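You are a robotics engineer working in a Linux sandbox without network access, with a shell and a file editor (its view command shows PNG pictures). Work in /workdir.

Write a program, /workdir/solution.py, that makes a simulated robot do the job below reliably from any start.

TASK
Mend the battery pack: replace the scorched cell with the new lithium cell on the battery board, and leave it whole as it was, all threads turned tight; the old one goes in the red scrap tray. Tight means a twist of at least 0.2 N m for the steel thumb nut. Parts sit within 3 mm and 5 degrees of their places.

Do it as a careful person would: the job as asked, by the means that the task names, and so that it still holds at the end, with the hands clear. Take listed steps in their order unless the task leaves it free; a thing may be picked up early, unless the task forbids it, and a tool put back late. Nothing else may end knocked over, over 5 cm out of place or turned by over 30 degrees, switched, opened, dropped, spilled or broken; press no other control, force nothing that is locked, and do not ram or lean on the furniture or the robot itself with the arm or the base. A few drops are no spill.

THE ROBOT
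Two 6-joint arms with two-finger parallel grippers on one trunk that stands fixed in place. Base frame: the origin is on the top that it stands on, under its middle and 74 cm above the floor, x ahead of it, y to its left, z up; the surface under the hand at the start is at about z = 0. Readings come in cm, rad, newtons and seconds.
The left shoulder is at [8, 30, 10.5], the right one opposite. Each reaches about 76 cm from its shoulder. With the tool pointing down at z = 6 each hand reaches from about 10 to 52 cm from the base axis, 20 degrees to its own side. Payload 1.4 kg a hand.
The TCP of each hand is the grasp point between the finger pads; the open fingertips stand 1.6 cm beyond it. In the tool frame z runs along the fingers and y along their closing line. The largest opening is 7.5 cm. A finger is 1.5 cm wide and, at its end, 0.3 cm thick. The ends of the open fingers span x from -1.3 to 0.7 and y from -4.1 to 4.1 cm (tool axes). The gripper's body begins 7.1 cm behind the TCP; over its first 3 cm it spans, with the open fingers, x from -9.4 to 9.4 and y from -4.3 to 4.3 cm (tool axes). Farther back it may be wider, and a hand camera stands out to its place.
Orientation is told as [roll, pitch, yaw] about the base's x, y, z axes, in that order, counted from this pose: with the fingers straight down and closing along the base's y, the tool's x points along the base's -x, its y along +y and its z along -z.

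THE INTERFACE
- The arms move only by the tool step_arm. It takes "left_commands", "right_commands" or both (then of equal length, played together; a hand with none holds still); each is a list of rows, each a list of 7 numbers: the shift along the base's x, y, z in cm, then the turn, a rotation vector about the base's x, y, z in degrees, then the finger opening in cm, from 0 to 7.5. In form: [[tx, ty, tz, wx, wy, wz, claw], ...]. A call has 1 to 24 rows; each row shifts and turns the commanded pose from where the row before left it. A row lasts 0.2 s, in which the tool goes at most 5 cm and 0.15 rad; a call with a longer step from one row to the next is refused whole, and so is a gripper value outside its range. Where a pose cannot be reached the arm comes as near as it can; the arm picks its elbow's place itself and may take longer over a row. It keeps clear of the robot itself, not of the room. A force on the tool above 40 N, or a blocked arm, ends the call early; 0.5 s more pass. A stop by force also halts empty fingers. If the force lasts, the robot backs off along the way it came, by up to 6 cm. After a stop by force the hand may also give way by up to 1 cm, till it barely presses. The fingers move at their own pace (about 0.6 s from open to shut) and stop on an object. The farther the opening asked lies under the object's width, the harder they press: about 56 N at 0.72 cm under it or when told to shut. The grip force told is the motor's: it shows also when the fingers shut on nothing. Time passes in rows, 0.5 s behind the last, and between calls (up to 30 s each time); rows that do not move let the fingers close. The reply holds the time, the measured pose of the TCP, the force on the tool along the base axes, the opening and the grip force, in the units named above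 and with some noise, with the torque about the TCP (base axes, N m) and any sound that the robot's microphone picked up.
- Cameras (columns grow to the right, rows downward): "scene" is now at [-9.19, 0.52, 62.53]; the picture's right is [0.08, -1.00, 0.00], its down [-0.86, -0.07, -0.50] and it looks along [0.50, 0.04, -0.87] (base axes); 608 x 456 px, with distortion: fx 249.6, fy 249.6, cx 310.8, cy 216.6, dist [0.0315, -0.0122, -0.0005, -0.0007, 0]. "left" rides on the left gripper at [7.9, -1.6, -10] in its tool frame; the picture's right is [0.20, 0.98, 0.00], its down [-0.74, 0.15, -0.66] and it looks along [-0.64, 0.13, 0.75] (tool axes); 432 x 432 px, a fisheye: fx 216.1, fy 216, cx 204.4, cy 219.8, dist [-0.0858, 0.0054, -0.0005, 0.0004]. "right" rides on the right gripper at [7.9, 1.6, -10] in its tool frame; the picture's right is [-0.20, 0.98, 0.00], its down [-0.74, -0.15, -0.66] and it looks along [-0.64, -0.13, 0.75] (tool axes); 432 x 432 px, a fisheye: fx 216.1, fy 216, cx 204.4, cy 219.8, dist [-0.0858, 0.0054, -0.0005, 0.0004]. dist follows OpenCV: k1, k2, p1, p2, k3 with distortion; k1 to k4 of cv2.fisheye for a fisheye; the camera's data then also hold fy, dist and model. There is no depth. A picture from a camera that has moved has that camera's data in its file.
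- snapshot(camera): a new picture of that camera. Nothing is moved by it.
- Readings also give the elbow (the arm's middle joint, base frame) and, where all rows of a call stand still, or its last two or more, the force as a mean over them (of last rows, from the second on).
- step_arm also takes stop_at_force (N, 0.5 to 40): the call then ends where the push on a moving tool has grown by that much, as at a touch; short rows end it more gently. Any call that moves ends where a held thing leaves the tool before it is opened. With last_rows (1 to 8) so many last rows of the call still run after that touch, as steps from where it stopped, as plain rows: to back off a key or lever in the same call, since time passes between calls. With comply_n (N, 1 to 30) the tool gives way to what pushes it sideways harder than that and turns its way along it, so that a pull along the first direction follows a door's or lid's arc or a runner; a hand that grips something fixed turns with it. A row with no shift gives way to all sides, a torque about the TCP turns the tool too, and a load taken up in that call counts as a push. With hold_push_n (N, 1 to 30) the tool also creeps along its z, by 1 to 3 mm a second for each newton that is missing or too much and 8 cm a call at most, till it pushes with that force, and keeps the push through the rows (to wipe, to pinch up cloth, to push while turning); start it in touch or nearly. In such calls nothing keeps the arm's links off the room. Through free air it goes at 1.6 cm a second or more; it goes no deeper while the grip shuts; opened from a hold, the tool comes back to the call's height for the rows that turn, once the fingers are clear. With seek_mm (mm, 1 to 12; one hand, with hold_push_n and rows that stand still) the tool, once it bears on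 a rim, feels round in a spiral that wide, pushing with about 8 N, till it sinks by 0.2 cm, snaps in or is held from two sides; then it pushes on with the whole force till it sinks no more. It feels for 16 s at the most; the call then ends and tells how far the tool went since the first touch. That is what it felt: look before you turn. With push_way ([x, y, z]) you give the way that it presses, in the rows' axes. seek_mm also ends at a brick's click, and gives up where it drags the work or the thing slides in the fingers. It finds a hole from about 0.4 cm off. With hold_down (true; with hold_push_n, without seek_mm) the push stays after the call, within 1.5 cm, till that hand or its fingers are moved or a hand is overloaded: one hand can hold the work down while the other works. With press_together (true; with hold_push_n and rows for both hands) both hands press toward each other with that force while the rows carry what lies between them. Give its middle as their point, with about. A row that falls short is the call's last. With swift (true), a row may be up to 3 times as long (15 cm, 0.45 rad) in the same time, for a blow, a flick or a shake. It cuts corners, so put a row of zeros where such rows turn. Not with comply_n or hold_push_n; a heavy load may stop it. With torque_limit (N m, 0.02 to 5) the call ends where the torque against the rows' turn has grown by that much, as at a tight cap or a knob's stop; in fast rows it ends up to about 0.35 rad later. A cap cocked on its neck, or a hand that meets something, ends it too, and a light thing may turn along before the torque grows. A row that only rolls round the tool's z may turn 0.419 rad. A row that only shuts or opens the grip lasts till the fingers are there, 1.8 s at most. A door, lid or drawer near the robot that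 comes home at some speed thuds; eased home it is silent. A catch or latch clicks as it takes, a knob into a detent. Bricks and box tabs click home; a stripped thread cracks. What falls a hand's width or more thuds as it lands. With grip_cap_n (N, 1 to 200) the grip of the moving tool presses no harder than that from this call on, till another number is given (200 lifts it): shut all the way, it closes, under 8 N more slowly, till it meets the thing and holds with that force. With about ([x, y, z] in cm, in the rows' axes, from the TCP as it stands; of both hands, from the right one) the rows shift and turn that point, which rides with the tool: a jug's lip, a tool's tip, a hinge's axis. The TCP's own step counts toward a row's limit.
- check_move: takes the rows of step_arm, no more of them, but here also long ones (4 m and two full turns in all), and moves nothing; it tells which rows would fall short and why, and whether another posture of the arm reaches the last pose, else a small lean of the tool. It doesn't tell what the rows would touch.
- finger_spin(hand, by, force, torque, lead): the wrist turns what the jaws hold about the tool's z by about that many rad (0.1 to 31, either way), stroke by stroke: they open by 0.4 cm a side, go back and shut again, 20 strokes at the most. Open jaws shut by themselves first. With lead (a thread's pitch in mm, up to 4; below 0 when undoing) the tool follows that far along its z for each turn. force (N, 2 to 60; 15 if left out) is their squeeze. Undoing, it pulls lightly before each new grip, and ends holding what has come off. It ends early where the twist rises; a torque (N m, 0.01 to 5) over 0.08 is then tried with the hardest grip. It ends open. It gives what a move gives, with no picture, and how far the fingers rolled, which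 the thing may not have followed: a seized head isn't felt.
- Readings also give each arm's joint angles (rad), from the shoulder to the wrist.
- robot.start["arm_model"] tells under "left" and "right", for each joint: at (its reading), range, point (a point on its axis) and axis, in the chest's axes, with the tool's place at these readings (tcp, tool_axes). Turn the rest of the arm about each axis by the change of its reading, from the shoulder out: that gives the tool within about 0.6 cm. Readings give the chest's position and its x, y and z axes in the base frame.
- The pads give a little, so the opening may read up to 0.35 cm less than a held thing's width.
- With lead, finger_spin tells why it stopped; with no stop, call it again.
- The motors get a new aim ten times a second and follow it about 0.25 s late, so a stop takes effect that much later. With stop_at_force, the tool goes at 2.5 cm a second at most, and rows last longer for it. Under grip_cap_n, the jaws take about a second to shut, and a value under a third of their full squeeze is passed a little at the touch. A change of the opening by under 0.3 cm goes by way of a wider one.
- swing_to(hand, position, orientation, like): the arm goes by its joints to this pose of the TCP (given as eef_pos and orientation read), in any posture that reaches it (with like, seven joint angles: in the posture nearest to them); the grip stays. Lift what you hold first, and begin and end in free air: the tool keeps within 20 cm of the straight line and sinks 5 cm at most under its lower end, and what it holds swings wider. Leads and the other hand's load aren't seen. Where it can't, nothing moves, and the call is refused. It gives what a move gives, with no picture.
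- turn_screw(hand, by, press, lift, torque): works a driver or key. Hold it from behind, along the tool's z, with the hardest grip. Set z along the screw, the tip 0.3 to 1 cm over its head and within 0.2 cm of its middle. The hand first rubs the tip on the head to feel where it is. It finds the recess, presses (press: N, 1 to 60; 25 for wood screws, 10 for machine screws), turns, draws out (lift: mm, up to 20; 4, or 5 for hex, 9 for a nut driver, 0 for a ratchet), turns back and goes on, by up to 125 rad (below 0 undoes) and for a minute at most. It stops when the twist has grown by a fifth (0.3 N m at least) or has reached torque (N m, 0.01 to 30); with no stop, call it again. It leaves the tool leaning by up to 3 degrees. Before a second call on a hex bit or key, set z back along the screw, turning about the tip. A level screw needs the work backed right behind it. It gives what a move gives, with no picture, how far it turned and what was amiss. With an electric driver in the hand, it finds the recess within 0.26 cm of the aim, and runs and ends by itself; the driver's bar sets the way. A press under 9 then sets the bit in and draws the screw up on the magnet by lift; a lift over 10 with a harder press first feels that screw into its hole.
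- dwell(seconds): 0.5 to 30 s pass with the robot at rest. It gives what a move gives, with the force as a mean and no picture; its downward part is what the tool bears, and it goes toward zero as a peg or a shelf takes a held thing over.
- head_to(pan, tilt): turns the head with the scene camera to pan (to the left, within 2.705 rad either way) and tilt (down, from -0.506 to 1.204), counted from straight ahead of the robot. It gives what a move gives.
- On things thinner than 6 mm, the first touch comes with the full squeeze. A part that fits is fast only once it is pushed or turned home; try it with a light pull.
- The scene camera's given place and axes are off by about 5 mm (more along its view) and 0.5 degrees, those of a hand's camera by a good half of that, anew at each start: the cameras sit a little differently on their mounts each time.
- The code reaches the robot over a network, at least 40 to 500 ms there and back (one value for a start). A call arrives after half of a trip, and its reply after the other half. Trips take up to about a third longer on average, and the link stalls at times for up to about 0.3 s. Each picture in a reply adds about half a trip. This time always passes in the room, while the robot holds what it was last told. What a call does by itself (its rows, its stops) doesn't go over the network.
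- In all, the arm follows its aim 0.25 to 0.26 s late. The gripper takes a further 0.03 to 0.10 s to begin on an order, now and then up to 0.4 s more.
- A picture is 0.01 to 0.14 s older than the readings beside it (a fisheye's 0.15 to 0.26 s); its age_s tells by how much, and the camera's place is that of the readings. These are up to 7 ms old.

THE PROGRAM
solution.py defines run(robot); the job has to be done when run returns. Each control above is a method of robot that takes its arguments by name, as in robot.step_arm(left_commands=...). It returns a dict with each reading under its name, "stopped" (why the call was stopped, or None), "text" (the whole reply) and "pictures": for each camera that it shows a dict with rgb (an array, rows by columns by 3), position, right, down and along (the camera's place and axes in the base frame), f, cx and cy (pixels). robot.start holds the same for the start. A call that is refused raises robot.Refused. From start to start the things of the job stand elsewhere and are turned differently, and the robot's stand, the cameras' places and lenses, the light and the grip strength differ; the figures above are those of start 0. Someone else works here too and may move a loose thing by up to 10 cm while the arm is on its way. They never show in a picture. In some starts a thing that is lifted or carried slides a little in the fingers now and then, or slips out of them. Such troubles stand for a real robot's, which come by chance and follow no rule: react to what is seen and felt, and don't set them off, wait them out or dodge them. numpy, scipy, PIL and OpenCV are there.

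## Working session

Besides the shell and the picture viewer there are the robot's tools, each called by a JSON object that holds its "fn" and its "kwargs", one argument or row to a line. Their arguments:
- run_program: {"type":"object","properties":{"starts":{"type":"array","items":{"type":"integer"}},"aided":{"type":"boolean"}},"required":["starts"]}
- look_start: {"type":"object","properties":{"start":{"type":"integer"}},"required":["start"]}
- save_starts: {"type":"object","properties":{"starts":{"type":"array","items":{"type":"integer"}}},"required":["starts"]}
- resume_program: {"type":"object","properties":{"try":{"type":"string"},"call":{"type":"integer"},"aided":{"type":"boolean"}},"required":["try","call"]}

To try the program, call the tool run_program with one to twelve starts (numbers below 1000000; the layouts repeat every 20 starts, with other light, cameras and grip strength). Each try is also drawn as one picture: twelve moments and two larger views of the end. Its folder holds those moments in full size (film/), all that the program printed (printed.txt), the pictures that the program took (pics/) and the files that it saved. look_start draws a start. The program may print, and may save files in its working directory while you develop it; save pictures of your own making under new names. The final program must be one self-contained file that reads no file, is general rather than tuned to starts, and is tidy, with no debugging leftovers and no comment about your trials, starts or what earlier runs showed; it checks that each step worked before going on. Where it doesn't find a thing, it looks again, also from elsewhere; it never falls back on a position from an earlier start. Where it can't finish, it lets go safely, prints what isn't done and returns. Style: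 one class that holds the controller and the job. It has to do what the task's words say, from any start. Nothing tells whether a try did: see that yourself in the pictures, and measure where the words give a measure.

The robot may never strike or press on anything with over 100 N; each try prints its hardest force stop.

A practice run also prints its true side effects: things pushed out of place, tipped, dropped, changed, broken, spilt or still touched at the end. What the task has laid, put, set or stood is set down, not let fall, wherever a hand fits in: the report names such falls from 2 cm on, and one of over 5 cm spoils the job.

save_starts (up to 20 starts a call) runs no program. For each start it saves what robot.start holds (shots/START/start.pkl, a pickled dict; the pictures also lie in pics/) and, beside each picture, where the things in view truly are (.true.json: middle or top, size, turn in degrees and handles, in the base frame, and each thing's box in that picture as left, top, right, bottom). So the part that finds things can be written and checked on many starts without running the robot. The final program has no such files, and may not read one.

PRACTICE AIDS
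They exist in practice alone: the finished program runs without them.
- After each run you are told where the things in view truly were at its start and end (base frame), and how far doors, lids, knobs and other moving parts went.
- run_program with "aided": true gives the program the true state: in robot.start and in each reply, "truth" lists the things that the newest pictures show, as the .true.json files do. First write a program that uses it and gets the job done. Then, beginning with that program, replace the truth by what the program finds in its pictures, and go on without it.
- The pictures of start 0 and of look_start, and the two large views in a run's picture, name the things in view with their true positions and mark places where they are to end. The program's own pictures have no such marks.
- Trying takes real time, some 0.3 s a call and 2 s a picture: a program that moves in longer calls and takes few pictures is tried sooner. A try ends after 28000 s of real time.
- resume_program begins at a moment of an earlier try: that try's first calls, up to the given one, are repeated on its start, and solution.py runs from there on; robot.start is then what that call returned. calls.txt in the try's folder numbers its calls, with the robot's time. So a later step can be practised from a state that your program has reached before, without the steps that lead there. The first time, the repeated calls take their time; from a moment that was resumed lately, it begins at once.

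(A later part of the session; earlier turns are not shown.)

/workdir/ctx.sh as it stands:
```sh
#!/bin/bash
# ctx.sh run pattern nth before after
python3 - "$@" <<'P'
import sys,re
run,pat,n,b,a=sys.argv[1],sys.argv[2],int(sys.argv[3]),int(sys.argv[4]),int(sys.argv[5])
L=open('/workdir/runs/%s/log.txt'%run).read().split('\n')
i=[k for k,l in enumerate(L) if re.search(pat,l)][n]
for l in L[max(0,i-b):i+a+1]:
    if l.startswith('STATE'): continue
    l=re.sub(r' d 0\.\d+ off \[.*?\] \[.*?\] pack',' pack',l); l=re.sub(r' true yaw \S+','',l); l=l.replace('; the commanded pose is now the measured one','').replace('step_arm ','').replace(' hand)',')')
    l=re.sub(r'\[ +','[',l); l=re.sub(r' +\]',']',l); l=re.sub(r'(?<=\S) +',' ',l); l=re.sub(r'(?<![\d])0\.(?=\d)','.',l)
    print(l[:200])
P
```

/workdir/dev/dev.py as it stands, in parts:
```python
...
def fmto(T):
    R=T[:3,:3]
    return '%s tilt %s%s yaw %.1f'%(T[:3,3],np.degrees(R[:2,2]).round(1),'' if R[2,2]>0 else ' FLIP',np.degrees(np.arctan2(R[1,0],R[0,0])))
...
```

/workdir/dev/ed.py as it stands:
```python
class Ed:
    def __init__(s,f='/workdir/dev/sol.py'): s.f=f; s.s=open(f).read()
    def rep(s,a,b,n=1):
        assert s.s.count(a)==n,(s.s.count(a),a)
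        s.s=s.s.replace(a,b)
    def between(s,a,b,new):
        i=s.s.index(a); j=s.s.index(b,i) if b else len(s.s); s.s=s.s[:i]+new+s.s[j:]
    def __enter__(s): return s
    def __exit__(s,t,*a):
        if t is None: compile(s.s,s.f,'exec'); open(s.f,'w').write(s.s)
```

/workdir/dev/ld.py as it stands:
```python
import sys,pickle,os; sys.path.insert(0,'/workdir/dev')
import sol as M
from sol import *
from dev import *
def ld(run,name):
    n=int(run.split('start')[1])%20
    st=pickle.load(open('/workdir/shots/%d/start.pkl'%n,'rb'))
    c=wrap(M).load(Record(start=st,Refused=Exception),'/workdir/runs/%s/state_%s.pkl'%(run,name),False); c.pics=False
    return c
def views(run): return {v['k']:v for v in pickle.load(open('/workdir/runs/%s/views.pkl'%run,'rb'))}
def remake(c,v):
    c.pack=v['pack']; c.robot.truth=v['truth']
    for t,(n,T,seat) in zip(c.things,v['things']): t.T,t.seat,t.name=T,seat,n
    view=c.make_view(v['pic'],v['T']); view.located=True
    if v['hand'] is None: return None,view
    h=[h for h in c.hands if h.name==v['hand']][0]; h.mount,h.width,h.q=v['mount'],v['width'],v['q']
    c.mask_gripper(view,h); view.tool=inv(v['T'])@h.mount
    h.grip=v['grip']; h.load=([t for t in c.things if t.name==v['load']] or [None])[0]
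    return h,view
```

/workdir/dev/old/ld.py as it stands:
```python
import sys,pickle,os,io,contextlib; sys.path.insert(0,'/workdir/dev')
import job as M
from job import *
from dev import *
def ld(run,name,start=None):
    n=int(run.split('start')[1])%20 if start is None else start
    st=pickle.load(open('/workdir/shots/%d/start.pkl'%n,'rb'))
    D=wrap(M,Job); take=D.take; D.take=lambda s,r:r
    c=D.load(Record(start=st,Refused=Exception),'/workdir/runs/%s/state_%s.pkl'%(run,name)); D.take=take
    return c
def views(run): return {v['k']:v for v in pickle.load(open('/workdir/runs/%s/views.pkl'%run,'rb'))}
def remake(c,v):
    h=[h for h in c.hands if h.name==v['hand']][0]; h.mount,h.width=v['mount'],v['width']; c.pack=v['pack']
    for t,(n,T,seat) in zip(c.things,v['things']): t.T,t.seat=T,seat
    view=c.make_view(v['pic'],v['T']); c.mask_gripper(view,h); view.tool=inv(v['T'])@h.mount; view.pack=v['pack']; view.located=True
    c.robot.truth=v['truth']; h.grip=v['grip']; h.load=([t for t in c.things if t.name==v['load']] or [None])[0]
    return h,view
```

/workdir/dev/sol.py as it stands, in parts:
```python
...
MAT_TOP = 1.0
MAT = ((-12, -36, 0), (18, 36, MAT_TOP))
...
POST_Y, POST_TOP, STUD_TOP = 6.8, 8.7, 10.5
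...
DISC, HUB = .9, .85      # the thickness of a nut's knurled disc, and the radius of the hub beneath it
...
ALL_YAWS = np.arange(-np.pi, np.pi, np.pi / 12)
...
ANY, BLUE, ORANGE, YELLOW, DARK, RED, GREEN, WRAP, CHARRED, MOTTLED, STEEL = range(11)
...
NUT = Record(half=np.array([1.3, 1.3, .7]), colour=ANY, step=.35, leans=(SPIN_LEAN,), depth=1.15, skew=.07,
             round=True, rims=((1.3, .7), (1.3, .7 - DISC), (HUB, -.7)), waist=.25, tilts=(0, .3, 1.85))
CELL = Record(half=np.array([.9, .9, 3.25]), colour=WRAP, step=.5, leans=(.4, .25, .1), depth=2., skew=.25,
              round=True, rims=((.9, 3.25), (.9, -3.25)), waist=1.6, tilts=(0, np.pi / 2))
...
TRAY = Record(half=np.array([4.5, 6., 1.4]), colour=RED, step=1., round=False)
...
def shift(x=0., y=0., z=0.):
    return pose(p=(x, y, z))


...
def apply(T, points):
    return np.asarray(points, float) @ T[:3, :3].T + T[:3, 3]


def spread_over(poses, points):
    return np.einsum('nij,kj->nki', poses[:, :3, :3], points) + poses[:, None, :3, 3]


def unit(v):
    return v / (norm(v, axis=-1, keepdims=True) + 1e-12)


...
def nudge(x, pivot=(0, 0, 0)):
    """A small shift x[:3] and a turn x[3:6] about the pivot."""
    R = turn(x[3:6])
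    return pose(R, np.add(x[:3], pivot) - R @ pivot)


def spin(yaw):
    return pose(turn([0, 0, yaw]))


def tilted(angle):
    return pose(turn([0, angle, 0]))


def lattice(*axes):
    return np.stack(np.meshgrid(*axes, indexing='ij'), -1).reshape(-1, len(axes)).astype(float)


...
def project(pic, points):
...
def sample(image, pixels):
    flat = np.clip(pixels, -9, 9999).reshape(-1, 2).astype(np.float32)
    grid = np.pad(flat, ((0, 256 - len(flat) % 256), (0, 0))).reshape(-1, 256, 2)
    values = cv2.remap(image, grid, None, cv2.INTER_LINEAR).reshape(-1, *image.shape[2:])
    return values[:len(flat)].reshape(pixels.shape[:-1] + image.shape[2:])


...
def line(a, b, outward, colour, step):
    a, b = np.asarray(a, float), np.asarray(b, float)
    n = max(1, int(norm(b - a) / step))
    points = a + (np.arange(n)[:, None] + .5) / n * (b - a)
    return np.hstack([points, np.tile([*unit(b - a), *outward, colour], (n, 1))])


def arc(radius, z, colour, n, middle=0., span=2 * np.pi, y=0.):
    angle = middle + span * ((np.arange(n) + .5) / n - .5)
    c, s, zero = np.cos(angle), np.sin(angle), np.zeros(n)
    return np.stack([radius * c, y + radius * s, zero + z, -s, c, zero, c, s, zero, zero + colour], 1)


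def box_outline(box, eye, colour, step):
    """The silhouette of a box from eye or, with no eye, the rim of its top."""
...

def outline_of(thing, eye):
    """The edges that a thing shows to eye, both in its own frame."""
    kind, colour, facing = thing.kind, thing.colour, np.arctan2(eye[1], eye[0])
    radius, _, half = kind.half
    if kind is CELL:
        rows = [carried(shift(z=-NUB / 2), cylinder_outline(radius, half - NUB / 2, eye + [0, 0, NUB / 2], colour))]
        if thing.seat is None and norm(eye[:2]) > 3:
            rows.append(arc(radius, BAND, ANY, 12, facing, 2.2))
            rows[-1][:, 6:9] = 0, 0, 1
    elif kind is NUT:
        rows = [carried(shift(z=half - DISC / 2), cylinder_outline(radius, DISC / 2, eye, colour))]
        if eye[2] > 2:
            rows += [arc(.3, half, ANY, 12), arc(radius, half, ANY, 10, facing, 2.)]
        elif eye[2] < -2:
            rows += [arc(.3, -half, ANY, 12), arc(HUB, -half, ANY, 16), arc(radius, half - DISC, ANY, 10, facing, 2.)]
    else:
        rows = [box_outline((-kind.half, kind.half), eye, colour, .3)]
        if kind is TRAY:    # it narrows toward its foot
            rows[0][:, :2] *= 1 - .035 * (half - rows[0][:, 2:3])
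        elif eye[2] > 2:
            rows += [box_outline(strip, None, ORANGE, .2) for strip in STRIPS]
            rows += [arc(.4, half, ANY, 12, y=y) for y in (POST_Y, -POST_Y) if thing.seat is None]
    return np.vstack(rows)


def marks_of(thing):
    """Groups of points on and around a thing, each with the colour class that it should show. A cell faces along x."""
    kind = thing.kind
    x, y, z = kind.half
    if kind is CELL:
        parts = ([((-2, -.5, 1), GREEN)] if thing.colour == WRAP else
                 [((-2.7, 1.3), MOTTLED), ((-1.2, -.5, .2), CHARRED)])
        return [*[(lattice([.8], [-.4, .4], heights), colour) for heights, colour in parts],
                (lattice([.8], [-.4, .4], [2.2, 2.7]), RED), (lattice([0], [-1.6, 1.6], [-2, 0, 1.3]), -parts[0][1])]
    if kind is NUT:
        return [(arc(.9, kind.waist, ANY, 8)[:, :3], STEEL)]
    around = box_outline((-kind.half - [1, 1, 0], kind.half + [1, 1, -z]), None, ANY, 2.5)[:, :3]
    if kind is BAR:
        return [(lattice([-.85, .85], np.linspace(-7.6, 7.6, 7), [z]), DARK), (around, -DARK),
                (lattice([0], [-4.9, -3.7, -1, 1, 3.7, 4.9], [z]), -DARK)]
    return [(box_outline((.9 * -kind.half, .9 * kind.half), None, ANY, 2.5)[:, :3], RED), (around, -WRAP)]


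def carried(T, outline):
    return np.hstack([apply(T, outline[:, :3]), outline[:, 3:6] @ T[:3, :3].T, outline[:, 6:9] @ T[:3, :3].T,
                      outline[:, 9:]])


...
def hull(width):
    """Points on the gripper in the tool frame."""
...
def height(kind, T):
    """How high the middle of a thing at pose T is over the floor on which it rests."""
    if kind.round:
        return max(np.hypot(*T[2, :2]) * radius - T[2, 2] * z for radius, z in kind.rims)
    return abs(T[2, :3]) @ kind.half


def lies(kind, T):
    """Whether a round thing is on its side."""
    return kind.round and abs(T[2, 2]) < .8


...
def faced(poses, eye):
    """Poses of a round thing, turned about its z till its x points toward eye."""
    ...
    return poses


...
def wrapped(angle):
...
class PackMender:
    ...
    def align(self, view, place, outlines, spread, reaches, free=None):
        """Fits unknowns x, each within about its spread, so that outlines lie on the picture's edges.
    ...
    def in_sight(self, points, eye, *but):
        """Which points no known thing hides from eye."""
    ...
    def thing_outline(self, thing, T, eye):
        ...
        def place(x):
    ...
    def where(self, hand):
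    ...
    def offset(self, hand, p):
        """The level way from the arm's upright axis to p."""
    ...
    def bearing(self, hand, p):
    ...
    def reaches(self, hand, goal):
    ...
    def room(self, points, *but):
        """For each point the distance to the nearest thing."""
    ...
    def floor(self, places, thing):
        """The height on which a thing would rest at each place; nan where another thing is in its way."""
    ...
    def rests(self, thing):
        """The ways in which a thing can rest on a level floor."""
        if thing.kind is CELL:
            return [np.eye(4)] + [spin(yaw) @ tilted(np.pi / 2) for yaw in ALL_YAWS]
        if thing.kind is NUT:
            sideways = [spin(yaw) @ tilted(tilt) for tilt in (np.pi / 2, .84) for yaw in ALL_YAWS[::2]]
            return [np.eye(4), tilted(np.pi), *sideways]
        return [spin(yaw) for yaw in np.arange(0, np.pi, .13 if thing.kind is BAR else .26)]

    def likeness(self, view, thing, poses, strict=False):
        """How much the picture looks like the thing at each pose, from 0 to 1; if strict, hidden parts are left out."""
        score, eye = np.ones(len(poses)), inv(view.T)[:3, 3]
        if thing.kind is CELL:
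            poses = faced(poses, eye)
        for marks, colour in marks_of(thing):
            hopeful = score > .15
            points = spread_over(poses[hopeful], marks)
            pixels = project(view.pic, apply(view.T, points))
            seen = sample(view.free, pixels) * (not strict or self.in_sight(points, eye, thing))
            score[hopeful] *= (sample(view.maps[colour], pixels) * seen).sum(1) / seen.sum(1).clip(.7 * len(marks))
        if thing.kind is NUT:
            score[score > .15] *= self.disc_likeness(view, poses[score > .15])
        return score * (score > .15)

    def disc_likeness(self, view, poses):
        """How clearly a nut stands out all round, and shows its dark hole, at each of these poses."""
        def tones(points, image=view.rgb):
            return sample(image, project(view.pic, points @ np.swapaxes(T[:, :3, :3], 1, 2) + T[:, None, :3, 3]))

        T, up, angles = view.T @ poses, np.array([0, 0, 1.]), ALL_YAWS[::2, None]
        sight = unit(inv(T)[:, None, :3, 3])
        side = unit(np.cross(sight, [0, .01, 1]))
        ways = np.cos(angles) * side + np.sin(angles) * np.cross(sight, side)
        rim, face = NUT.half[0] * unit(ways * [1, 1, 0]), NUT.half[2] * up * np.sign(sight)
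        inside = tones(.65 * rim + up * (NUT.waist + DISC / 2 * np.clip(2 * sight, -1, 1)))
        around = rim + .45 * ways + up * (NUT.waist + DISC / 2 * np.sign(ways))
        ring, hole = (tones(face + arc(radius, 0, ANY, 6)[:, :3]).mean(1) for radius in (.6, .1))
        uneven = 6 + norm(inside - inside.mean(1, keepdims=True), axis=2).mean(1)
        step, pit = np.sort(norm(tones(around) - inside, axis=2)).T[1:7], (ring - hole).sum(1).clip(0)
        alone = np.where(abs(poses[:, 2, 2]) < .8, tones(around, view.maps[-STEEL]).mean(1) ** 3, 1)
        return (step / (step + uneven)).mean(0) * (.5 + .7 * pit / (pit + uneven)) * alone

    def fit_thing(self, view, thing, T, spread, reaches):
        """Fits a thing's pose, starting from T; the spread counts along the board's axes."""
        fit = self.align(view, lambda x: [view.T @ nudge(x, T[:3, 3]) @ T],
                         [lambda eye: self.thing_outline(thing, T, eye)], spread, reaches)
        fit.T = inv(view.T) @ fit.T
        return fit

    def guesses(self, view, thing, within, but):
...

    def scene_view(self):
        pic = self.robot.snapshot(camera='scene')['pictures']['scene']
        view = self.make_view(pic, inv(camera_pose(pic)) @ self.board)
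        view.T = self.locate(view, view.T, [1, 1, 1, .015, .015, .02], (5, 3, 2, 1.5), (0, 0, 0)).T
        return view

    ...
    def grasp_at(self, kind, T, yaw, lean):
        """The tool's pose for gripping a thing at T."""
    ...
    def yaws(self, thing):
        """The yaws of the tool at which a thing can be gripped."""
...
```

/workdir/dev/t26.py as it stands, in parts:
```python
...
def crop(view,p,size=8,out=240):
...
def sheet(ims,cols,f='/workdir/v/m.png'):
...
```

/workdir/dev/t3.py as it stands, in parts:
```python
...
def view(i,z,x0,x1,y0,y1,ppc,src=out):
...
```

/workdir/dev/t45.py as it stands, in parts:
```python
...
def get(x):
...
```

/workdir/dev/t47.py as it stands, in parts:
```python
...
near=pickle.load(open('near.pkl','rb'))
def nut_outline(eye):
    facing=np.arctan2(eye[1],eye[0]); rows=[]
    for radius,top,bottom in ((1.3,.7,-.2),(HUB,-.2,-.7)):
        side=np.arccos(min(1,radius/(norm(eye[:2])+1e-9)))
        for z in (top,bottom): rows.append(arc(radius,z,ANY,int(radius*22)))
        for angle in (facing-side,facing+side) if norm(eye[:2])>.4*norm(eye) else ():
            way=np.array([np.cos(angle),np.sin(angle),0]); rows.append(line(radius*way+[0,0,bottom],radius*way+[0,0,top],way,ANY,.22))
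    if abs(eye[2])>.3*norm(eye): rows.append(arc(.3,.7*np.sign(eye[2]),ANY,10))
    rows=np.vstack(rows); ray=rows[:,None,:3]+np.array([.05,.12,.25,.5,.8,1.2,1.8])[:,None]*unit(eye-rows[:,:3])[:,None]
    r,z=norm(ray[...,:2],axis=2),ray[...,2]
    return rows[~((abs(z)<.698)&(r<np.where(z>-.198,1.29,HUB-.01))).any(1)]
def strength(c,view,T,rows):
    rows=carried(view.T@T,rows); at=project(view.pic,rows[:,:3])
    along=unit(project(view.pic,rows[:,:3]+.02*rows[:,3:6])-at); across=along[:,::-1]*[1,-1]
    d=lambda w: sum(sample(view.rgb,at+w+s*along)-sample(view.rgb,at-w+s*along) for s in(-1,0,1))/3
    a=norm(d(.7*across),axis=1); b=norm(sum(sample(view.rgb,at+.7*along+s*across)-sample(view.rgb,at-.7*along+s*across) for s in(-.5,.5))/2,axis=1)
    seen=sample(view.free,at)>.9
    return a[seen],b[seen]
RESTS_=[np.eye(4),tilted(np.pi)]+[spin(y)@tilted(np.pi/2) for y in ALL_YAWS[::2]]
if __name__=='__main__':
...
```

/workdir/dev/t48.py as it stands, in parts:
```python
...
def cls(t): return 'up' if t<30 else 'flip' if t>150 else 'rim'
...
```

```bash
cd /workdir/dev; cat > t49.py <<'E'
from t48 import *
f=lambda o:(o['a']/(o['a']+o['b']+4)-.38).sum()
G=collections.defaultdict(list)
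for x,out in res:
    s=[f(o) for o in out]; i=int(np.argmax(s))
    if cls(x['tilt'])=='rim':
        y=np.degrees(np.arctan2(out[i]['T'][1,2],out[i]['T'][0,2]))
        G[x['run'][-2:],round(x['yaw']/10)*10].append('%s(o%d,%.0f)'%('U' if i==0 else 'F' if i==1 else '%d'%y,x['obl'],s[i]))
    elif ('up' if i==0 else 'flip' if i==1 else 'rim')!=cls(x['tilt']): print(x['run'][-2:],x['k'],x['tilt'],x['p'],'o%d d%d'%(x['obl'],x['d']),np.round([s[0],s[1],max(s[2:])],1))
for k,l in G.items(): print(k,' '.join(l[:26]))
for t in ('up','flip'): print(t,np.percentile([max(f(o) for o in out) for x,out in res if cls(x['tilt'])==t],[0,5,10,25,50,90]))
E
python3 t49.py
```

```text
33 74 0 [10.3 -1.6  1.7] o37 d23 [ 5.7 10.  12. ]
36 53 0 [10.2 -7.5  1.7] o32 d21 [12.4 19.8 18.5]
36 75 0 [10.2 -7.5  1.7] o57 d26 [ 8.6  7.1 10.2]
37 53 0 [10.4 -9.2  1.7] o31 d22 [ 7.8 15.   9.7]
37 129 180 [  2.3 -21.6   1.7] o25 d23 [12.6  8.2  9.5]
40 55 164 [-4.7 -7.4  2.1] o7 d16 [3.8 1.7 3.3]
40 57 163 [-4.7 -7.4  2.1] o6 d13 [3.  3.3 5.4]
41 28 0 [10.3 -7.6  1.7] o24 d23 [23.9 24.3 17. ]
45 67 157 [ 5.4 -5.7  2.2] o23 d21 [13.5 14.2 15.3]
('40', 130) 44(o62,26) -66(o23,9) 45(o30,17) 45(o25,15) 56(o24,12) 46(o36,18) 37(o44,9) 46(o62,22) F(o23,13) 51(o30,16) F(o24,14) F(o34,15) F(o34,11) F(o34,12) F(o35,12) F(o34,15) F(o34,12) F(o35,11) F(o35,12) F(o35,9)
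('40', -150) 118(o21,17) 118(o6,13) 115(o5,13) 117(o6,9)
('44', -80) F(o31,12) -176(o35,13) F(o27,11) F(o25,17) -172(o43,17) -173(o63,16) 153(o75,8)
('44', -150) -60(o2,14) -59(o6,16) -60(o4,13) F(o6,7)
('44', -40) 49(o64,22) 28(o24,12) 47(o34,18) 52(o44,11)
('44', -100) -16(o22,12) -11(o7,15) -21(o25,12) F(o4,12) -10(o6,10) -11(o6,10)
('44', 140) 47(o61,21) F(o8,10) 46(o28,17) 50(o8,11) 45(o28,16) 48(o8,13) F(o28,12) 52(o8,12) 43(o28,15) F(o8,13) 48(o18,16) 46(o28,17)
('48', -90) -179(o37,17) 10(o18,11) 178(o25,14) F(o42,14) -178(o64,19) -148(o77,4)
('48', -80) 9(o61,19) U(o17,9) 11(o31,10) F(o13,13) F(o40,10) F(o18,11) F(o31,11) 17(o14,13) 99(o40,11)
('53', 150) 61(o20,13) 70(o26,9) 63(o26,16) 61(o37,17) 65(o45,7)
('53', -30) 60(o22,14) 60(o24,16) 58(o37,17) F(o45,2) 60(o21,12) -118(o25,17) 60(o36,15) 63(o44,8) 55(o22,14) -119(o25,13) 59(o36,17) 62(o44,8) 58(o21,13) -120(o25,15) 59(o37,17) 57(o45,8) 57(o22,11) 58(o24,15) 58(o37,19) 59(o44,9) 58(o21,16) 59(o25,15) 54(o37,17) 61(o44,10) 58(o21,13) -119(o24,14)
('53', -40) 60(o44,9)
('53', 140) -128(o18,15) -127(o26,16) -128(o39,19)
up [ 3.67  8.87 12.08 16.81 20.82 25.24]
flip [ 3.16 11.73 15.32 17.81 22.7  29.95]
```

```bash
cd /workdir/dev; cat > t50.py <<'E'
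from t45 import *
ims=[]; seen=set()
for x in data:
    if not 30<x['tilt']<150: continue
    key=(x['run'],round(x['yaw']/20),int(x['d']/12))
    if key in seen or x['d']<20: continue
    seen.add(key); c,view=get(x); a=crop(view,x['p'],7,90); rgb=view.pic['rgb']
    view.pic=dict(view.pic,rgb=np.dstack([view.maps[STEEL],view.maps[STEEL]*0+np.clip(np.log(view.rgb[...,1]/100+1e-3)*2,0,1),view.maps[BLUE]])*255)
    b=crop(view,x['p'],7,90); cv2.putText(a,'%s d%d'%(x['run'][-2:],x['d']),(3,12),0,.4,(0,255,255),1); ims.append(np.hstack([a,b]))
print(len(ims)); sheet(ims[:40],8)
E
python3 t50.py; cd ..; ./ctx.sh 027_start47 "out of reach" 0 8 1
```

```text
39
HELD (array([-10.4, .6, 7.1]), 1, 27.0) [-10.32 .68 6.98] tilt [.4 1.] yaw 59.8 t 216.2
DROP new cell pack [.55 -2.72 14.86] tilt [.7 .6] yaw 45.4 -> (array([10.3, -6.4, 1.9]), 90, -62.0)
   find 69 new cell True [(50, .74), (50, .74)] [10.34 -6.34 1.9] tilt [-49.8 -28.4] FLIP yaw -169.5 ERR [.04 .06 -0.] tilt 90
 look 70 r 306 .87 218/252 pack [-.04 .03] .1 TCP [10.27 -6.31 14.27] tilt [-23.7 -13.9] yaw 30.2 w 7.49 # 134 t 234.1
   find 71 new cell True [(78, .87), (78, .87), (78, .87), (77, .86)] [10.28 -6.39 1.9] tilt [-50.7 -26.7] yaw -143.7 ERR [-.02 .01 -0.] tilt 90
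SEEK OK [10.28 -6.39 1.9] tilt [-50.7 -26.7] yaw -143.7 (array([10.3, -6.4, 1.9]), 90, -62.0) t 234.1
STEP get_newcell # 134 t 234.1
TROUBLE get_newcell RuntimeError('the new cell is out of reach') # 134 t 234.1
```

View /workdir/v/m.png

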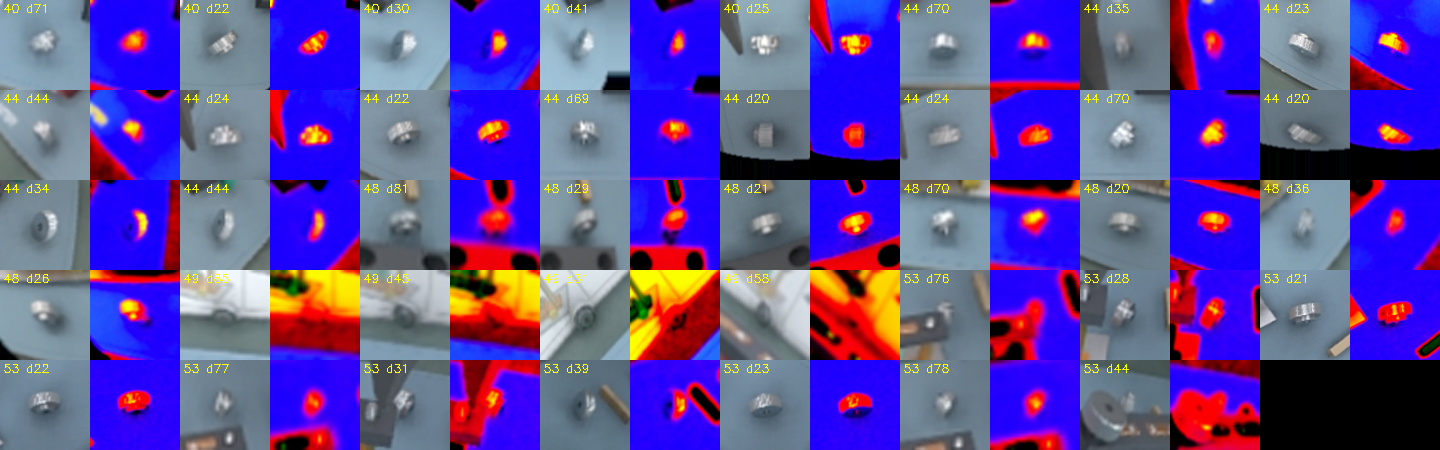

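```bash
cd /workdir/dev; cat > t51.py <<'E'
from t25 import *
LOG[0]=open(os.devnull,'w')
for run in ('027_start47','027_start43'):
    L=[l for l in open('/workdir/runs/%s/log.txt'%run) if l.startswith('TROUBLE')]
    n=1+[i for i,l in enumerate(L) if 'out of reach' in l][0]
    c=ld(run,'t%d'%n); cell=c.new; print(run,c.board[:2,3],fmto(cell.T))
    for h in c.hands:
        print(h.name,c.offset(h,cell.T[:3,3]),np.degrees(c.bearing(h,cell.T[:3,3])))
        for yaw in c.yaws(cell):
            s=''
            for lean in (-.6,-.55,-.3,-.1,.1,.25,.4,.65,.72):
                T=c.grasp_at(CELL,cell.T,yaw,lean); pts=hull(4.2); P=apply(T,pts); free=c.room(P,cell)
                s+=' %.2f:(%.1f,%.1f,%d%d)'%(lean,free.min(),np.minimum(free,P[:,2]-1)[pts[:,2]<-1].min(),c.reaches(h,T),c.reaches(h,shift(z=3)@T))
            print('  ',round(np.degrees(wrapped(yaw))),s)
print(h.limits.T)
E
python3 t51.py; grep -n check_move ../runs/027_start4[37]/log.txt | head -5 | cut -c1-220
```

```text
027_start47 [32.28 -3.14] [10.28 -6.39  1.9 ] tilt [-50.7 -26.7] yaw -143.7
left [ 36.49 -39.59] -47.33354942054986
   -152  -0.60:(0.0,0.0,00) -0.55:(0.0,0.0,00) -0.30:(0.0,0.0,00) -0.10:(0.0,0.0,00) 0.10:(0.0,0.0,00) 0.25:(0.0,0.0,00) 0.40:(0.4,0.4,00) 0.65:(0.9,0.9,00) 0.72:(0.9,0.9,00)
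   28  -0.60:(1.3,0.7,00) -0.55:(1.4,1.2,00) -0.30:(2.1,2.1,00) -0.10:(0.2,0.2,00) 0.10:(0.0,0.0,00) 0.25:(0.1,0.1,00) 0.40:(0.2,0.2,00) 0.65:(0.1,0.1,00) 0.72:(0.0,0.0,00)
right [36.61 20.41] 29.137714744329557
   -152  -0.60:(0.0,0.0,00) -0.55:(0.0,0.0,00) -0.30:(0.0,0.0,00) -0.10:(0.0,0.0,00) 0.10:(0.0,0.0,00) 0.25:(0.0,0.0,00) 0.40:(0.4,0.4,00) 0.65:(0.9,0.9,00) 0.72:(0.9,0.9,00)
   28  -0.60:(1.3,0.7,00) -0.55:(1.4,1.2,00) -0.30:(2.1,2.1,00) -0.10:(0.2,0.2,10) 0.10:(0.0,0.0,11) 0.25:(0.1,0.1,11) 0.40:(0.2,0.2,11) 0.65:(0.1,0.1,11) 0.72:(0.0,0.0,11)
027_start43 [ 26.65 -12.84] [ -9.35 -21.8    1.9 ] tilt [12.8 55.8] yaw -5.2
left [ 11.15 -64.72] -80.22722794386276
   77  -0.60:(0.8,0.7,00) -0.55:(1.3,1.2,00) -0.30:(2.3,2.3,00) -0.10:(3.1,3.1,00) 0.10:(3.4,3.3,00) 0.25:(3.5,3.2,00) 0.40:(3.6,3.0,00) 0.65:(3.7,1.8,00) 0.72:(3.8,0.9,00)
   -103  -0.60:(3.7,0.7,00) -0.55:(3.7,1.2,00) -0.30:(3.7,2.5,00) -0.10:(3.6,3.1,00) 0.10:(3.1,3.1,00) 0.25:(2.3,2.3,00) 0.40:(2.0,2.0,00) 0.65:(1.2,1.2,00) 0.72:(0.4,0.4,10)
right [11.39 -4.72] -22.494569497293963
   77  -0.60:(0.8,0.7,11) -0.55:(1.3,1.2,11) -0.30:(2.3,2.3,11) -0.10:(3.1,3.1,11) 0.10:(3.4,3.3,11) 0.25:(3.5,3.2,11) 0.40:(3.6,3.0,11) 0.65:(3.7,1.8,00) 0.72:(3.8,0.9,00)
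   -103  -0.60:(3.7,0.7,11) -0.55:(3.7,1.2,11) -0.30:(3.7,2.5,11) -0.10:(3.6,3.1,11) 0.10:(3.1,3.1,11) 0.25:(2.3,2.3,11) 0.40:(2.0,2.0,11) 0.65:(1.2,1.2,00) 0.72:(0.4,0.4,00)
[[-2.58 -1.54  0.03 -1.54  0.03 -2.06]
 [ 3.02  2.06  3.05  1.54  3.11  2.06]]
../runs/027_start43/log.txt:104:   check_move right hand would fall short: row 3, 4 (row 3: the arm would meet the robot's body; short by 6.8 cm and 0.0 rad
../runs/027_start43/log.txt:105:   check_move right hand would fall short: row 3, 4 (row 3: the arm would meet the robot's body; short by 7.0 cm and 0.0 rad
../runs/027_start43/log.txt:114:   check_move right hand would fall short: row 3, 4 (row 3: the arm would meet the robot's body; short by 7.6 cm and 0.209 r
../runs/027_start43/log.txt:115:   check_move right hand would fall short: row 3, 4 (row 3: the arm would meet the robot's body; short by 4.0 cm and 0.07 ra
../runs/027_start43/log.txt:116:   check_move right hand would fall short: row 3, 4 (row 3: the arm would meet the robot's body; short by 5.6 cm and 0.07 ra
```

```bash
cd /workdir/dev; cp sol.py sol_027.py; cat > e11.py <<'E'
from ed import *
with Ed() as e:
    # ---- the nut's look
    e.rep('''waist=.25, tilts=(0, .3, 1.85))''','''waist=.25, tilts=(0, 1.85, np.pi))''')
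    e.rep('''def outline_of(thing, eye):''','''def nut_outline(eye):
    """The edges of a nut's disc, hub and hole that show to eye."""
    radius, _, half = NUT.half
    facing, rows = np.arctan2(eye[1], eye[0]), []
    for r, low, high in ((radius, half - DISC, half), (HUB, -half, half - DISC)):
        rows += [arc(r, z, ANY, int(22 * r)) for z in (low, high)]
        if norm(eye[:2]) > .4 * norm(eye):
            for angle in facing + np.array([-1, 1]) * np.arccos(r / norm(eye[:2])):
                way = np.array([np.cos(angle), np.sin(angle), 0])
                rows.append(line(r * way + [0, 0, low], r * way + [0, 0, high], way, ANY, .22))
    if abs(eye[2]) > .3 * norm(eye):
        rows.append(arc(.3, half * np.sign(eye[2]), ANY, 10))
    rows = np.vstack(rows)
    rays = rows[:, None, :3] + np.geomspace(.05, 1.8, 7)[:, None] * unit(eye - rows[:, :3])[:, None]
    r, z = norm(rays[..., :2], axis=2) + .01, rays[..., 2]
    return rows[~((abs(z) < half - .002) & (r < np.where(z > half - DISC + .002, radius, HUB))).any(1)]


def outline_of(thing, eye):''')
    e.between('''        rows = [carried(shift(z=half - DISC / 2), cylinder''','''    else:
        rows = [box_outline((-kind.half''','''        rows = [nut_outline(eye)]
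''')
    e.rep('''def marks_of(thing):''','''def marks_of(thing, rest):''')
    e.rep('''    if kind is NUT:
        return [(arc(.9, kind.waist, ANY, 8)[:, :3], STEEL)]''','''    if kind is NUT and lies(kind, rest):    # its faces mirror the mat
        top, around = arc(x, kind.waist, ANY, 4, np.arctan2(*rest[2, 1::-1]), 1.8), arc(2.2, .5, ANY, 12)
        return [(top[:, :3], STEEL), (around[:, :3] @ rest[:3, :3], BLUE)]
    if kind is NUT:
        return [(arc(.9, kind.waist, ANY, 8)[:, :3], STEEL)]''')
    e.rep('''            sideways = [spin(yaw) @ tilted(tilt) for tilt in (np.pi / 2, .84) for yaw in ALL_YAWS[::2]]
            return [np.eye(4), tilted(np.pi), *sideways]''','''            return [np.eye(4), tilted(np.pi)] + [spin(yaw) @ tilted(np.pi / 2) for yaw in ALL_YAWS[::2]]''')
    e.between('''    def likeness(self''','''    def scene_view''','''    def likeness(self, view, thing, poses, strict=False):
        """How much the picture looks like the thing at each of these like poses; if strict, hidden parts are left out."""
        score, eye, rest = np.ones(len(poses)), inv(view.T)[:3, 3], poses[0]
        if thing.kind is CELL:
            poses = faced(poses, eye)
        for marks, colour in marks_of(thing, rest):
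            hopeful = score > .15
            points = spread_over(poses[hopeful], marks)
            pixels = project(view.pic, apply(view.T, points))
            seen = sample(view.free, pixels) * (not strict or self.in_sight(points, eye, thing))
            score[hopeful] *= (sample(view.maps[colour], pixels) * seen).sum(1) / seen.sum(1).clip(.7 * len(marks))
        if thing.kind is NUT and not lies(NUT, rest):
            score[score > .15] *= self.disc_likeness(view, poses[score > .15])
        return score * (score > .15)

    def disc_likeness(self, view, poses):
        """How clearly a level nut stands out all round, and shows its dark hole, at each of these poses."""
        def tones(points):
            return sample(view.rgb, project(view.pic, points @ np.swapaxes(T[:, :3, :3], 1, 2) + T[:, None, :3, 3]))

        T, up, angles = view.T @ poses, np.array([0, 0, 1.]), ALL_YAWS[::2, None]
        sight = unit(inv(T)[:, None, :3, 3])
        side = unit(np.cross(sight, [0, .01, 1]))
        ways = np.cos(angles) * side + np.sin(angles) * np.cross(sight, side)
        rim, face = NUT.half[0] * unit(ways * [1, 1, 0]), NUT.half[2] * up * np.sign(sight)
        inside = tones(.65 * rim + up * (NUT.waist + DISC / 2 * np.clip(2 * sight, -1, 1)))
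        around = tones(rim + .45 * ways + up * (NUT.waist + DISC / 2 * np.sign(ways)))
        ring, hole = (tones(face + arc(radius, 0, ANY, 6)[:, :3]).mean(1) for radius in (.6, .1))
        uneven = 6 + norm(inside - inside.mean(1, keepdims=True), axis=2).mean(1)
        step, pit = np.sort(norm(around - inside, axis=2)).T[1:7], (ring - hole).sum(1).clip(0)
        return (step / (step + uneven)).mean(0) * (.5 + .7 * pit / (pit + uneven))

    def fit_thing(self, view, thing, T, spread, reaches):
        """Fits a thing's pose, starting from T; the spread counts along the board's axes."""
        fit = self.align(view, lambda x: [view.T @ nudge(x, T[:3, 3]) @ T],
                         [lambda eye: self.thing_outline(thing, T, eye)], spread, reaches)
        fit.T = inv(view.T) @ fit.T
        return fit

    def clearness(self, view, thing, T):
        """Counts the edges that a thing at T has in the picture, less those that it should have and has not."""
        def step(way, side):
            return norm(sum(sample(view.rgb, at + .7 * way + s * side) - sample(view.rgb, at - .7 * way + s * side)
                            for s in (-1, 0, 1)), axis=1) / 3

        rows = carried(view.T @ T, self.thing_outline(thing, T, inv(view.T @ T)[:3, 3]))
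        at = project(view.pic, rows[:, :3])
        along = unit(project(view.pic, rows[:, :3] + .02 * rows[:, 3:6]) - at)
        across = along[:, ::-1] * [1, -1]
        edge, grain = step(across, along), step(along, across / 2)
        return (edge / (edge + grain + 4) - .38) @ (sample(view.free, at) > .9)

    def places(self, thing, within=None, but=()):
        """Points on the floor where a loose thing may be: on and around the mat, or within some cm of its last place."""
        places = lattice(*[np.arange(low - 8, high + 8, thing.kind.step) for low, high in np.array(MAT).T[:2]], [0])
        if within:
            places = places[norm(places[:, :2] - thing.T[:2, 3], axis=1) < within]
        for p in but:
            places = places[norm(places[:, :2] - p[:2], axis=1) > 2]
        places[:, 2] = self.floor(places, thing)
        return places[places[:, 2] <= (MAT_TOP if thing.kind is TRAY else STUD_TOP)]

    def guesses(self, views, thing, places, rests):
        """The likeliest poses of a loose thing, each with its likeness."""
        poses, scores, guesses = [], [], []
        for rest in rests:
            some = np.tile(rest, (len(places), 1, 1))
            some[:, :3, 3] = places + [0, 0, height(thing.kind, rest)]
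            poses.append(some[np.argsort(-sum(self.likeness(view, thing, some) for view in views))[:150]])
            scores.append(np.mean([self.likeness(view, thing, poses[-1], strict=True) for view in views], 0))
        poses, scores = np.vstack(poses), np.concatenate(scores)
        while len(guesses) < 10 and scores.max() > .25:
            T = poses[scores.argmax()]
            guesses.append((scores.max(), T))
            scores[(norm(poses[:, :3, 3] - T[:3, 3], axis=1) < 2) & (poses[:, :3, 2] @ T[:3, 2] > .8)] = 0
        return guesses

    def match(self, view, thing, T):
        """The best fit of a resting thing near T."""
        size = view.pic['f'] / norm(apply(view.T, T[:3, 3]))
        fits = [self.fit_thing(view, thing, T, [.5, .5, 0, 0, 0, .15], [*np.ceil(size * np.array(reaches)), 1.5])
                for reaches in ((.6, .3), (.25, .25))]
        for fit in fits:
            fit.merit = self.clearness(view, thing, fit.T) / 20 if thing.kind is NUT else fit.share
        return max(fits, key=lambda fit: fit.merit * (fit.good >= 15))

    def find(self, views, thing, guesses=None, least=1.15):
        """Keeps the best of these poses for a thing, or of all poses, if the views bear it out."""
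        best, most = None, least
        for score, T in self.guesses(views, thing, self.places(thing), self.rests(thing)) if guesses is None else guesses:
            fits = [self.match(view, thing, T) for view in views]
            fit, merit = max(fits, key=lambda fit: fit.merit), score + np.mean([fit.merit for fit in fits])
            if fit.good >= 15 and 2 * fit.share > least and merit > most:
                best, most = fit.T, merit
        if best is not None:
            turned = thing.T is not None and not thing.kind.round and best[:3, 1] @ thing.T[:3, 1] < 0
            thing.T = best @ spin(np.pi * turned)
        return best is not None

''')
E
python3 e11.py
cat > t52.py <<'E'
# nut candidates in wide search and judging in near views
from t45 import *
import collections,time
def cls(t): return 'up' if t<30 else 'flip' if t>150 else 'rim'
def cl(T): return 'up' if T[2,2]>.8 else 'flip' if T[2,2]<-.8 else 'rim'
if __name__=='__main__':
  rng=np.random.default_rng(2); R=collections.defaultdict(list); n=collections.Counter(); t0=time.time()
  for x in data:
    key=(x['run'],cls(x['tilt']),tuple(x['p'].round(0)),int(x['d']/15)); n[key]+=1
    if n[key]>1 or (x['tilt']<30 and x['run']<'027' and rng.random()>.3): continue
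    c,view=get(x); nut=c.nuts[x['nut']]; old=nut.T; nut.T=None
    G=c.guesses([view],nut,c.places(nut),c.rests(nut)); nut.T=old
    P=[]
    for s,T in G:
        if all(norm(T[:3,3]-q[1])>2 for q in P): P.append((s,T[:3,3],cl(T),c.match(view,nut,T)))
    rank=[i for i,q in enumerate(P) if norm(q[1]-x['p'])<1.6]
    R[cls(x['tilt']),'scene' if x['hand'] is None else 'near' if x['d']<27 else 'far'].append(rank[0] if rank else -1)
    if not rank or rank[0]>0: print(x['run'][-2:],x['k'],x['tilt'],x['p'],'d%d'%x['d'],rank,' '.join('%s%s%.2f/%.2f'%(q[2][0],q[1].round(0).astype(int),q[0],q[3].merit) for q in P[:3]))
  for k,l in sorted(R.items()): print(k,sorted(collections.Counter(l).items()))
  print(time.time()-t0)
E
timeout 570 python3 t52.py | sed 's/  */ /g; s/\[ /[/g' | cut -c1-150
```

```text
21 28 0 [5.8 -31.4 1.7] d48 [] r[-8 25 2]0.88/-0.13 r[6 -29 2]0.81/0.21 r[7 -14 2]0.78/0.22
37 67 0 [5.9 -31.3 1.7] d65 [] r[9 -8 2]0.89/0.27 r[5 -26 2]0.77/-0.04
37 108 180 [2.3 -21.6 1.7] d80 [] r[9 -8 4]0.93/0.56 r[-10 32 2]0.81/0.55 r[-10 27 2]0.79/0.42
37 111 180 [2.3 -21.6 1.7] d23 [5] r[9 -10 4]0.98/0.67 r[7 -24 2]0.84/0.19 r[6 -16 3]0.83/0.43
37 113 180 [2.3 -21.6 1.7] d31 [1] r[1 -9 3]0.77/0.53 r[2 -21 2]0.73/0.25 r[6 -23 2]0.71/-0.25
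40 57 163 [-4.7 -7.4 2.1] d13 [] r[-9 23 2]0.87/-0.44 r[2 -9 3]0.75/0.23 r[-8 20 2]0.72/-0.70
40 137 0 [7.6 -18.7 1.7] d14 [2] r[4 -9 3]0.78/0.24 r[0 -9 3]0.77/0.53 r[8 -18 2]0.75/-0.13
44 67 90 [-8.7 15. 2.4] d14 [] f[15 10 2]0.88/-0.01 r[-1 11 2]0.86/-0.42 f[22 10 1]0.84/0.22
44 86 0 [3. -3.1 2.3] d21 [] r[-4 5 3]0.80/-0.01 r[-8 22 2]0.80/-0.15 r[3 5 3]0.80/0.15
44 118 0 [3.4 -27. 1.7] d14 [1] r[2 -12 2]0.87/-0.32 u[3 -27 2]0.82/0.48 r[-2 -21 4]0.79/-0.25
44 130 0 [7.9 -26.7 1.7] d14 [1] r[7 -29 2]0.80/-0.14 u[8 -26 2]0.79/0.77 r[-1 -17 4]0.77/-0.09
44 136 180 [1.3 -9.5 2.3] d22 [7] r[-9 23 2]0.84/-0.05 r[9 -15 3]0.84/0.83 r[6 -15 3]0.82/0.33
44 140 180 [1.3 -9.5 2.3] d14 [] r[4 -12 2]0.73/-0.42 r[-1 -13 2]0.69/-0.45 r[4 -10 2]0.60/0.02
44 142 180 [1.4 -9.4 2.3] d13 [] r[10 10 2]0.92/-0.30 r[3 -14 2]0.78/-0.47 r[10 12 2]0.77/-0.39
44 153 90 [-8.4 -15.2 2.4] d13 [1] r[6 -15 2]0.83/-0.08 r[-8 -16 2]0.76/0.32 r[9 -16 2]0.74/0.16
44 158 180 [-7.6 -15.1 1.7] d15 [] r[-9 -16 2]0.99/0.42 r[8 -5 2]0.75/-0.39 r[6 -23 2]0.74/0.05
45 33 0 [-5.7 -9.3 1.7] d13 [] r[-8 19 2]0.79/-0.21 r[-8 22 2]0.79/-0.18 r[-1 -18 4]0.79/-0.36
45 67 157 [5.4 -5.7 2.2] d21 [3] r[4 6 3]0.82/0.25 r[7 -16 3]0.80/0.88 r[-9 23 2]0.74/-0.25
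45 79 157 [5.4 -5.7 2.2] d36 [2] r[-3 -5 3]0.73/0.42 r[4 10 2]0.72/-0.03 r[5 -5 3]0.68/0.26
46 45 2 [-3.1 15.6 1.7] d14 [2] r[-9 23 2]0.83/-0.48 r[-4 13 2]0.83/-0.34 u[-3 16 2]0.82/0.63
46 51 180 [1.8 8.3 2.3] d25 [2] r[10 -14 2]0.81/0.12 r[5 -22 2]0.79/-0.13 f[2 9 2]0.72/1.65
48 38 90 [3. -23.1 2.4] d29 [1] r[-10 25 2]0.87/0.30 r[3 -23 2]0.85/0.25 r[-10 28 2]0.81/0.63
48 65 90 [3. -23.1 2.4] d14 [1] r[2 -17 2]0.76/0.04 r[2 -23 2]0.73/0.23 r[6 -17 2]0.73/0.13
48 83 90 [-7.8 -3.5 2.4] d14 [] r[8 -10 2]0.81/-0.21 r[1 -13 2]0.79/-0.38 u[-1 0 10]0.79/0.25
49 47 90 [22.5 12.6 1.3] d85 [] r[-10 27 2]0.85/0.49 r[7 -15 2]0.81/0.09 r[9 -15 3]0.78/0.36
49 50 90 [22.5 12.6 1.3] d45 [] r[-9 25 2]0.88/0.38 r[8 -15 3]0.79/0.26 r[1 -9 3]0.76/0.20
49 54 90 [22.5 12.6 1.3] d31 [] r[4 -6 3]0.82/-0.09 r[-3 -5 4]0.75/0.29 r[-4 2 3]0.71/0.16
50 79 0 [0.2 12.3 1.7] d14 [] r[0 8 3]0.69/-0.06 r[2 2 3]0.58/0.23 r[1 4 3]0.54/-0.16
53 60 90 [6.5 -10.7 2.4] d13 [] f[0 -8 10]0.78/0.02 r[-8 20 2]0.78/-0.04 r[-7 17 2]0.74/-0.27
53 270 90 [10.3 -9.4 2.4] d31 [2] r[-9 25 2]0.89/0.48 r[8 -15 3]0.80/0.34 r[9 -10 2]0.79/0.21
53 381 90 [10.7 -8.7 2.4] d44 [] r[-9 27 2]0.92/0.33 r[-9 30 2]0.85/0.10 r[-9 32 2]0.84/0.48
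('flip', 'far') [(1, 1), (2, 1)]
('flip', 'near') [(-1, 4), (0, 13), (2, 1), (3, 1), (5, 1), (7, 1)]
('flip', 'scene') [(-1, 1), (0, 5)]
('rim', 'far') [(-1, 3), (0, 5), (1, 1), (2, 1)]
('rim', 'near') [(-1, 3), (0, 13), (1, 2)]
('rim', 'scene') [(-1, 1), (0, 10)]
('up', 'far') [(-1, 2), (0, 8)]
('up', 'near') [(-1, 3), (0, 59), (1, 2), (2, 2)]
('up', 'scene') [(0, 15)]
150.99520587921143
```

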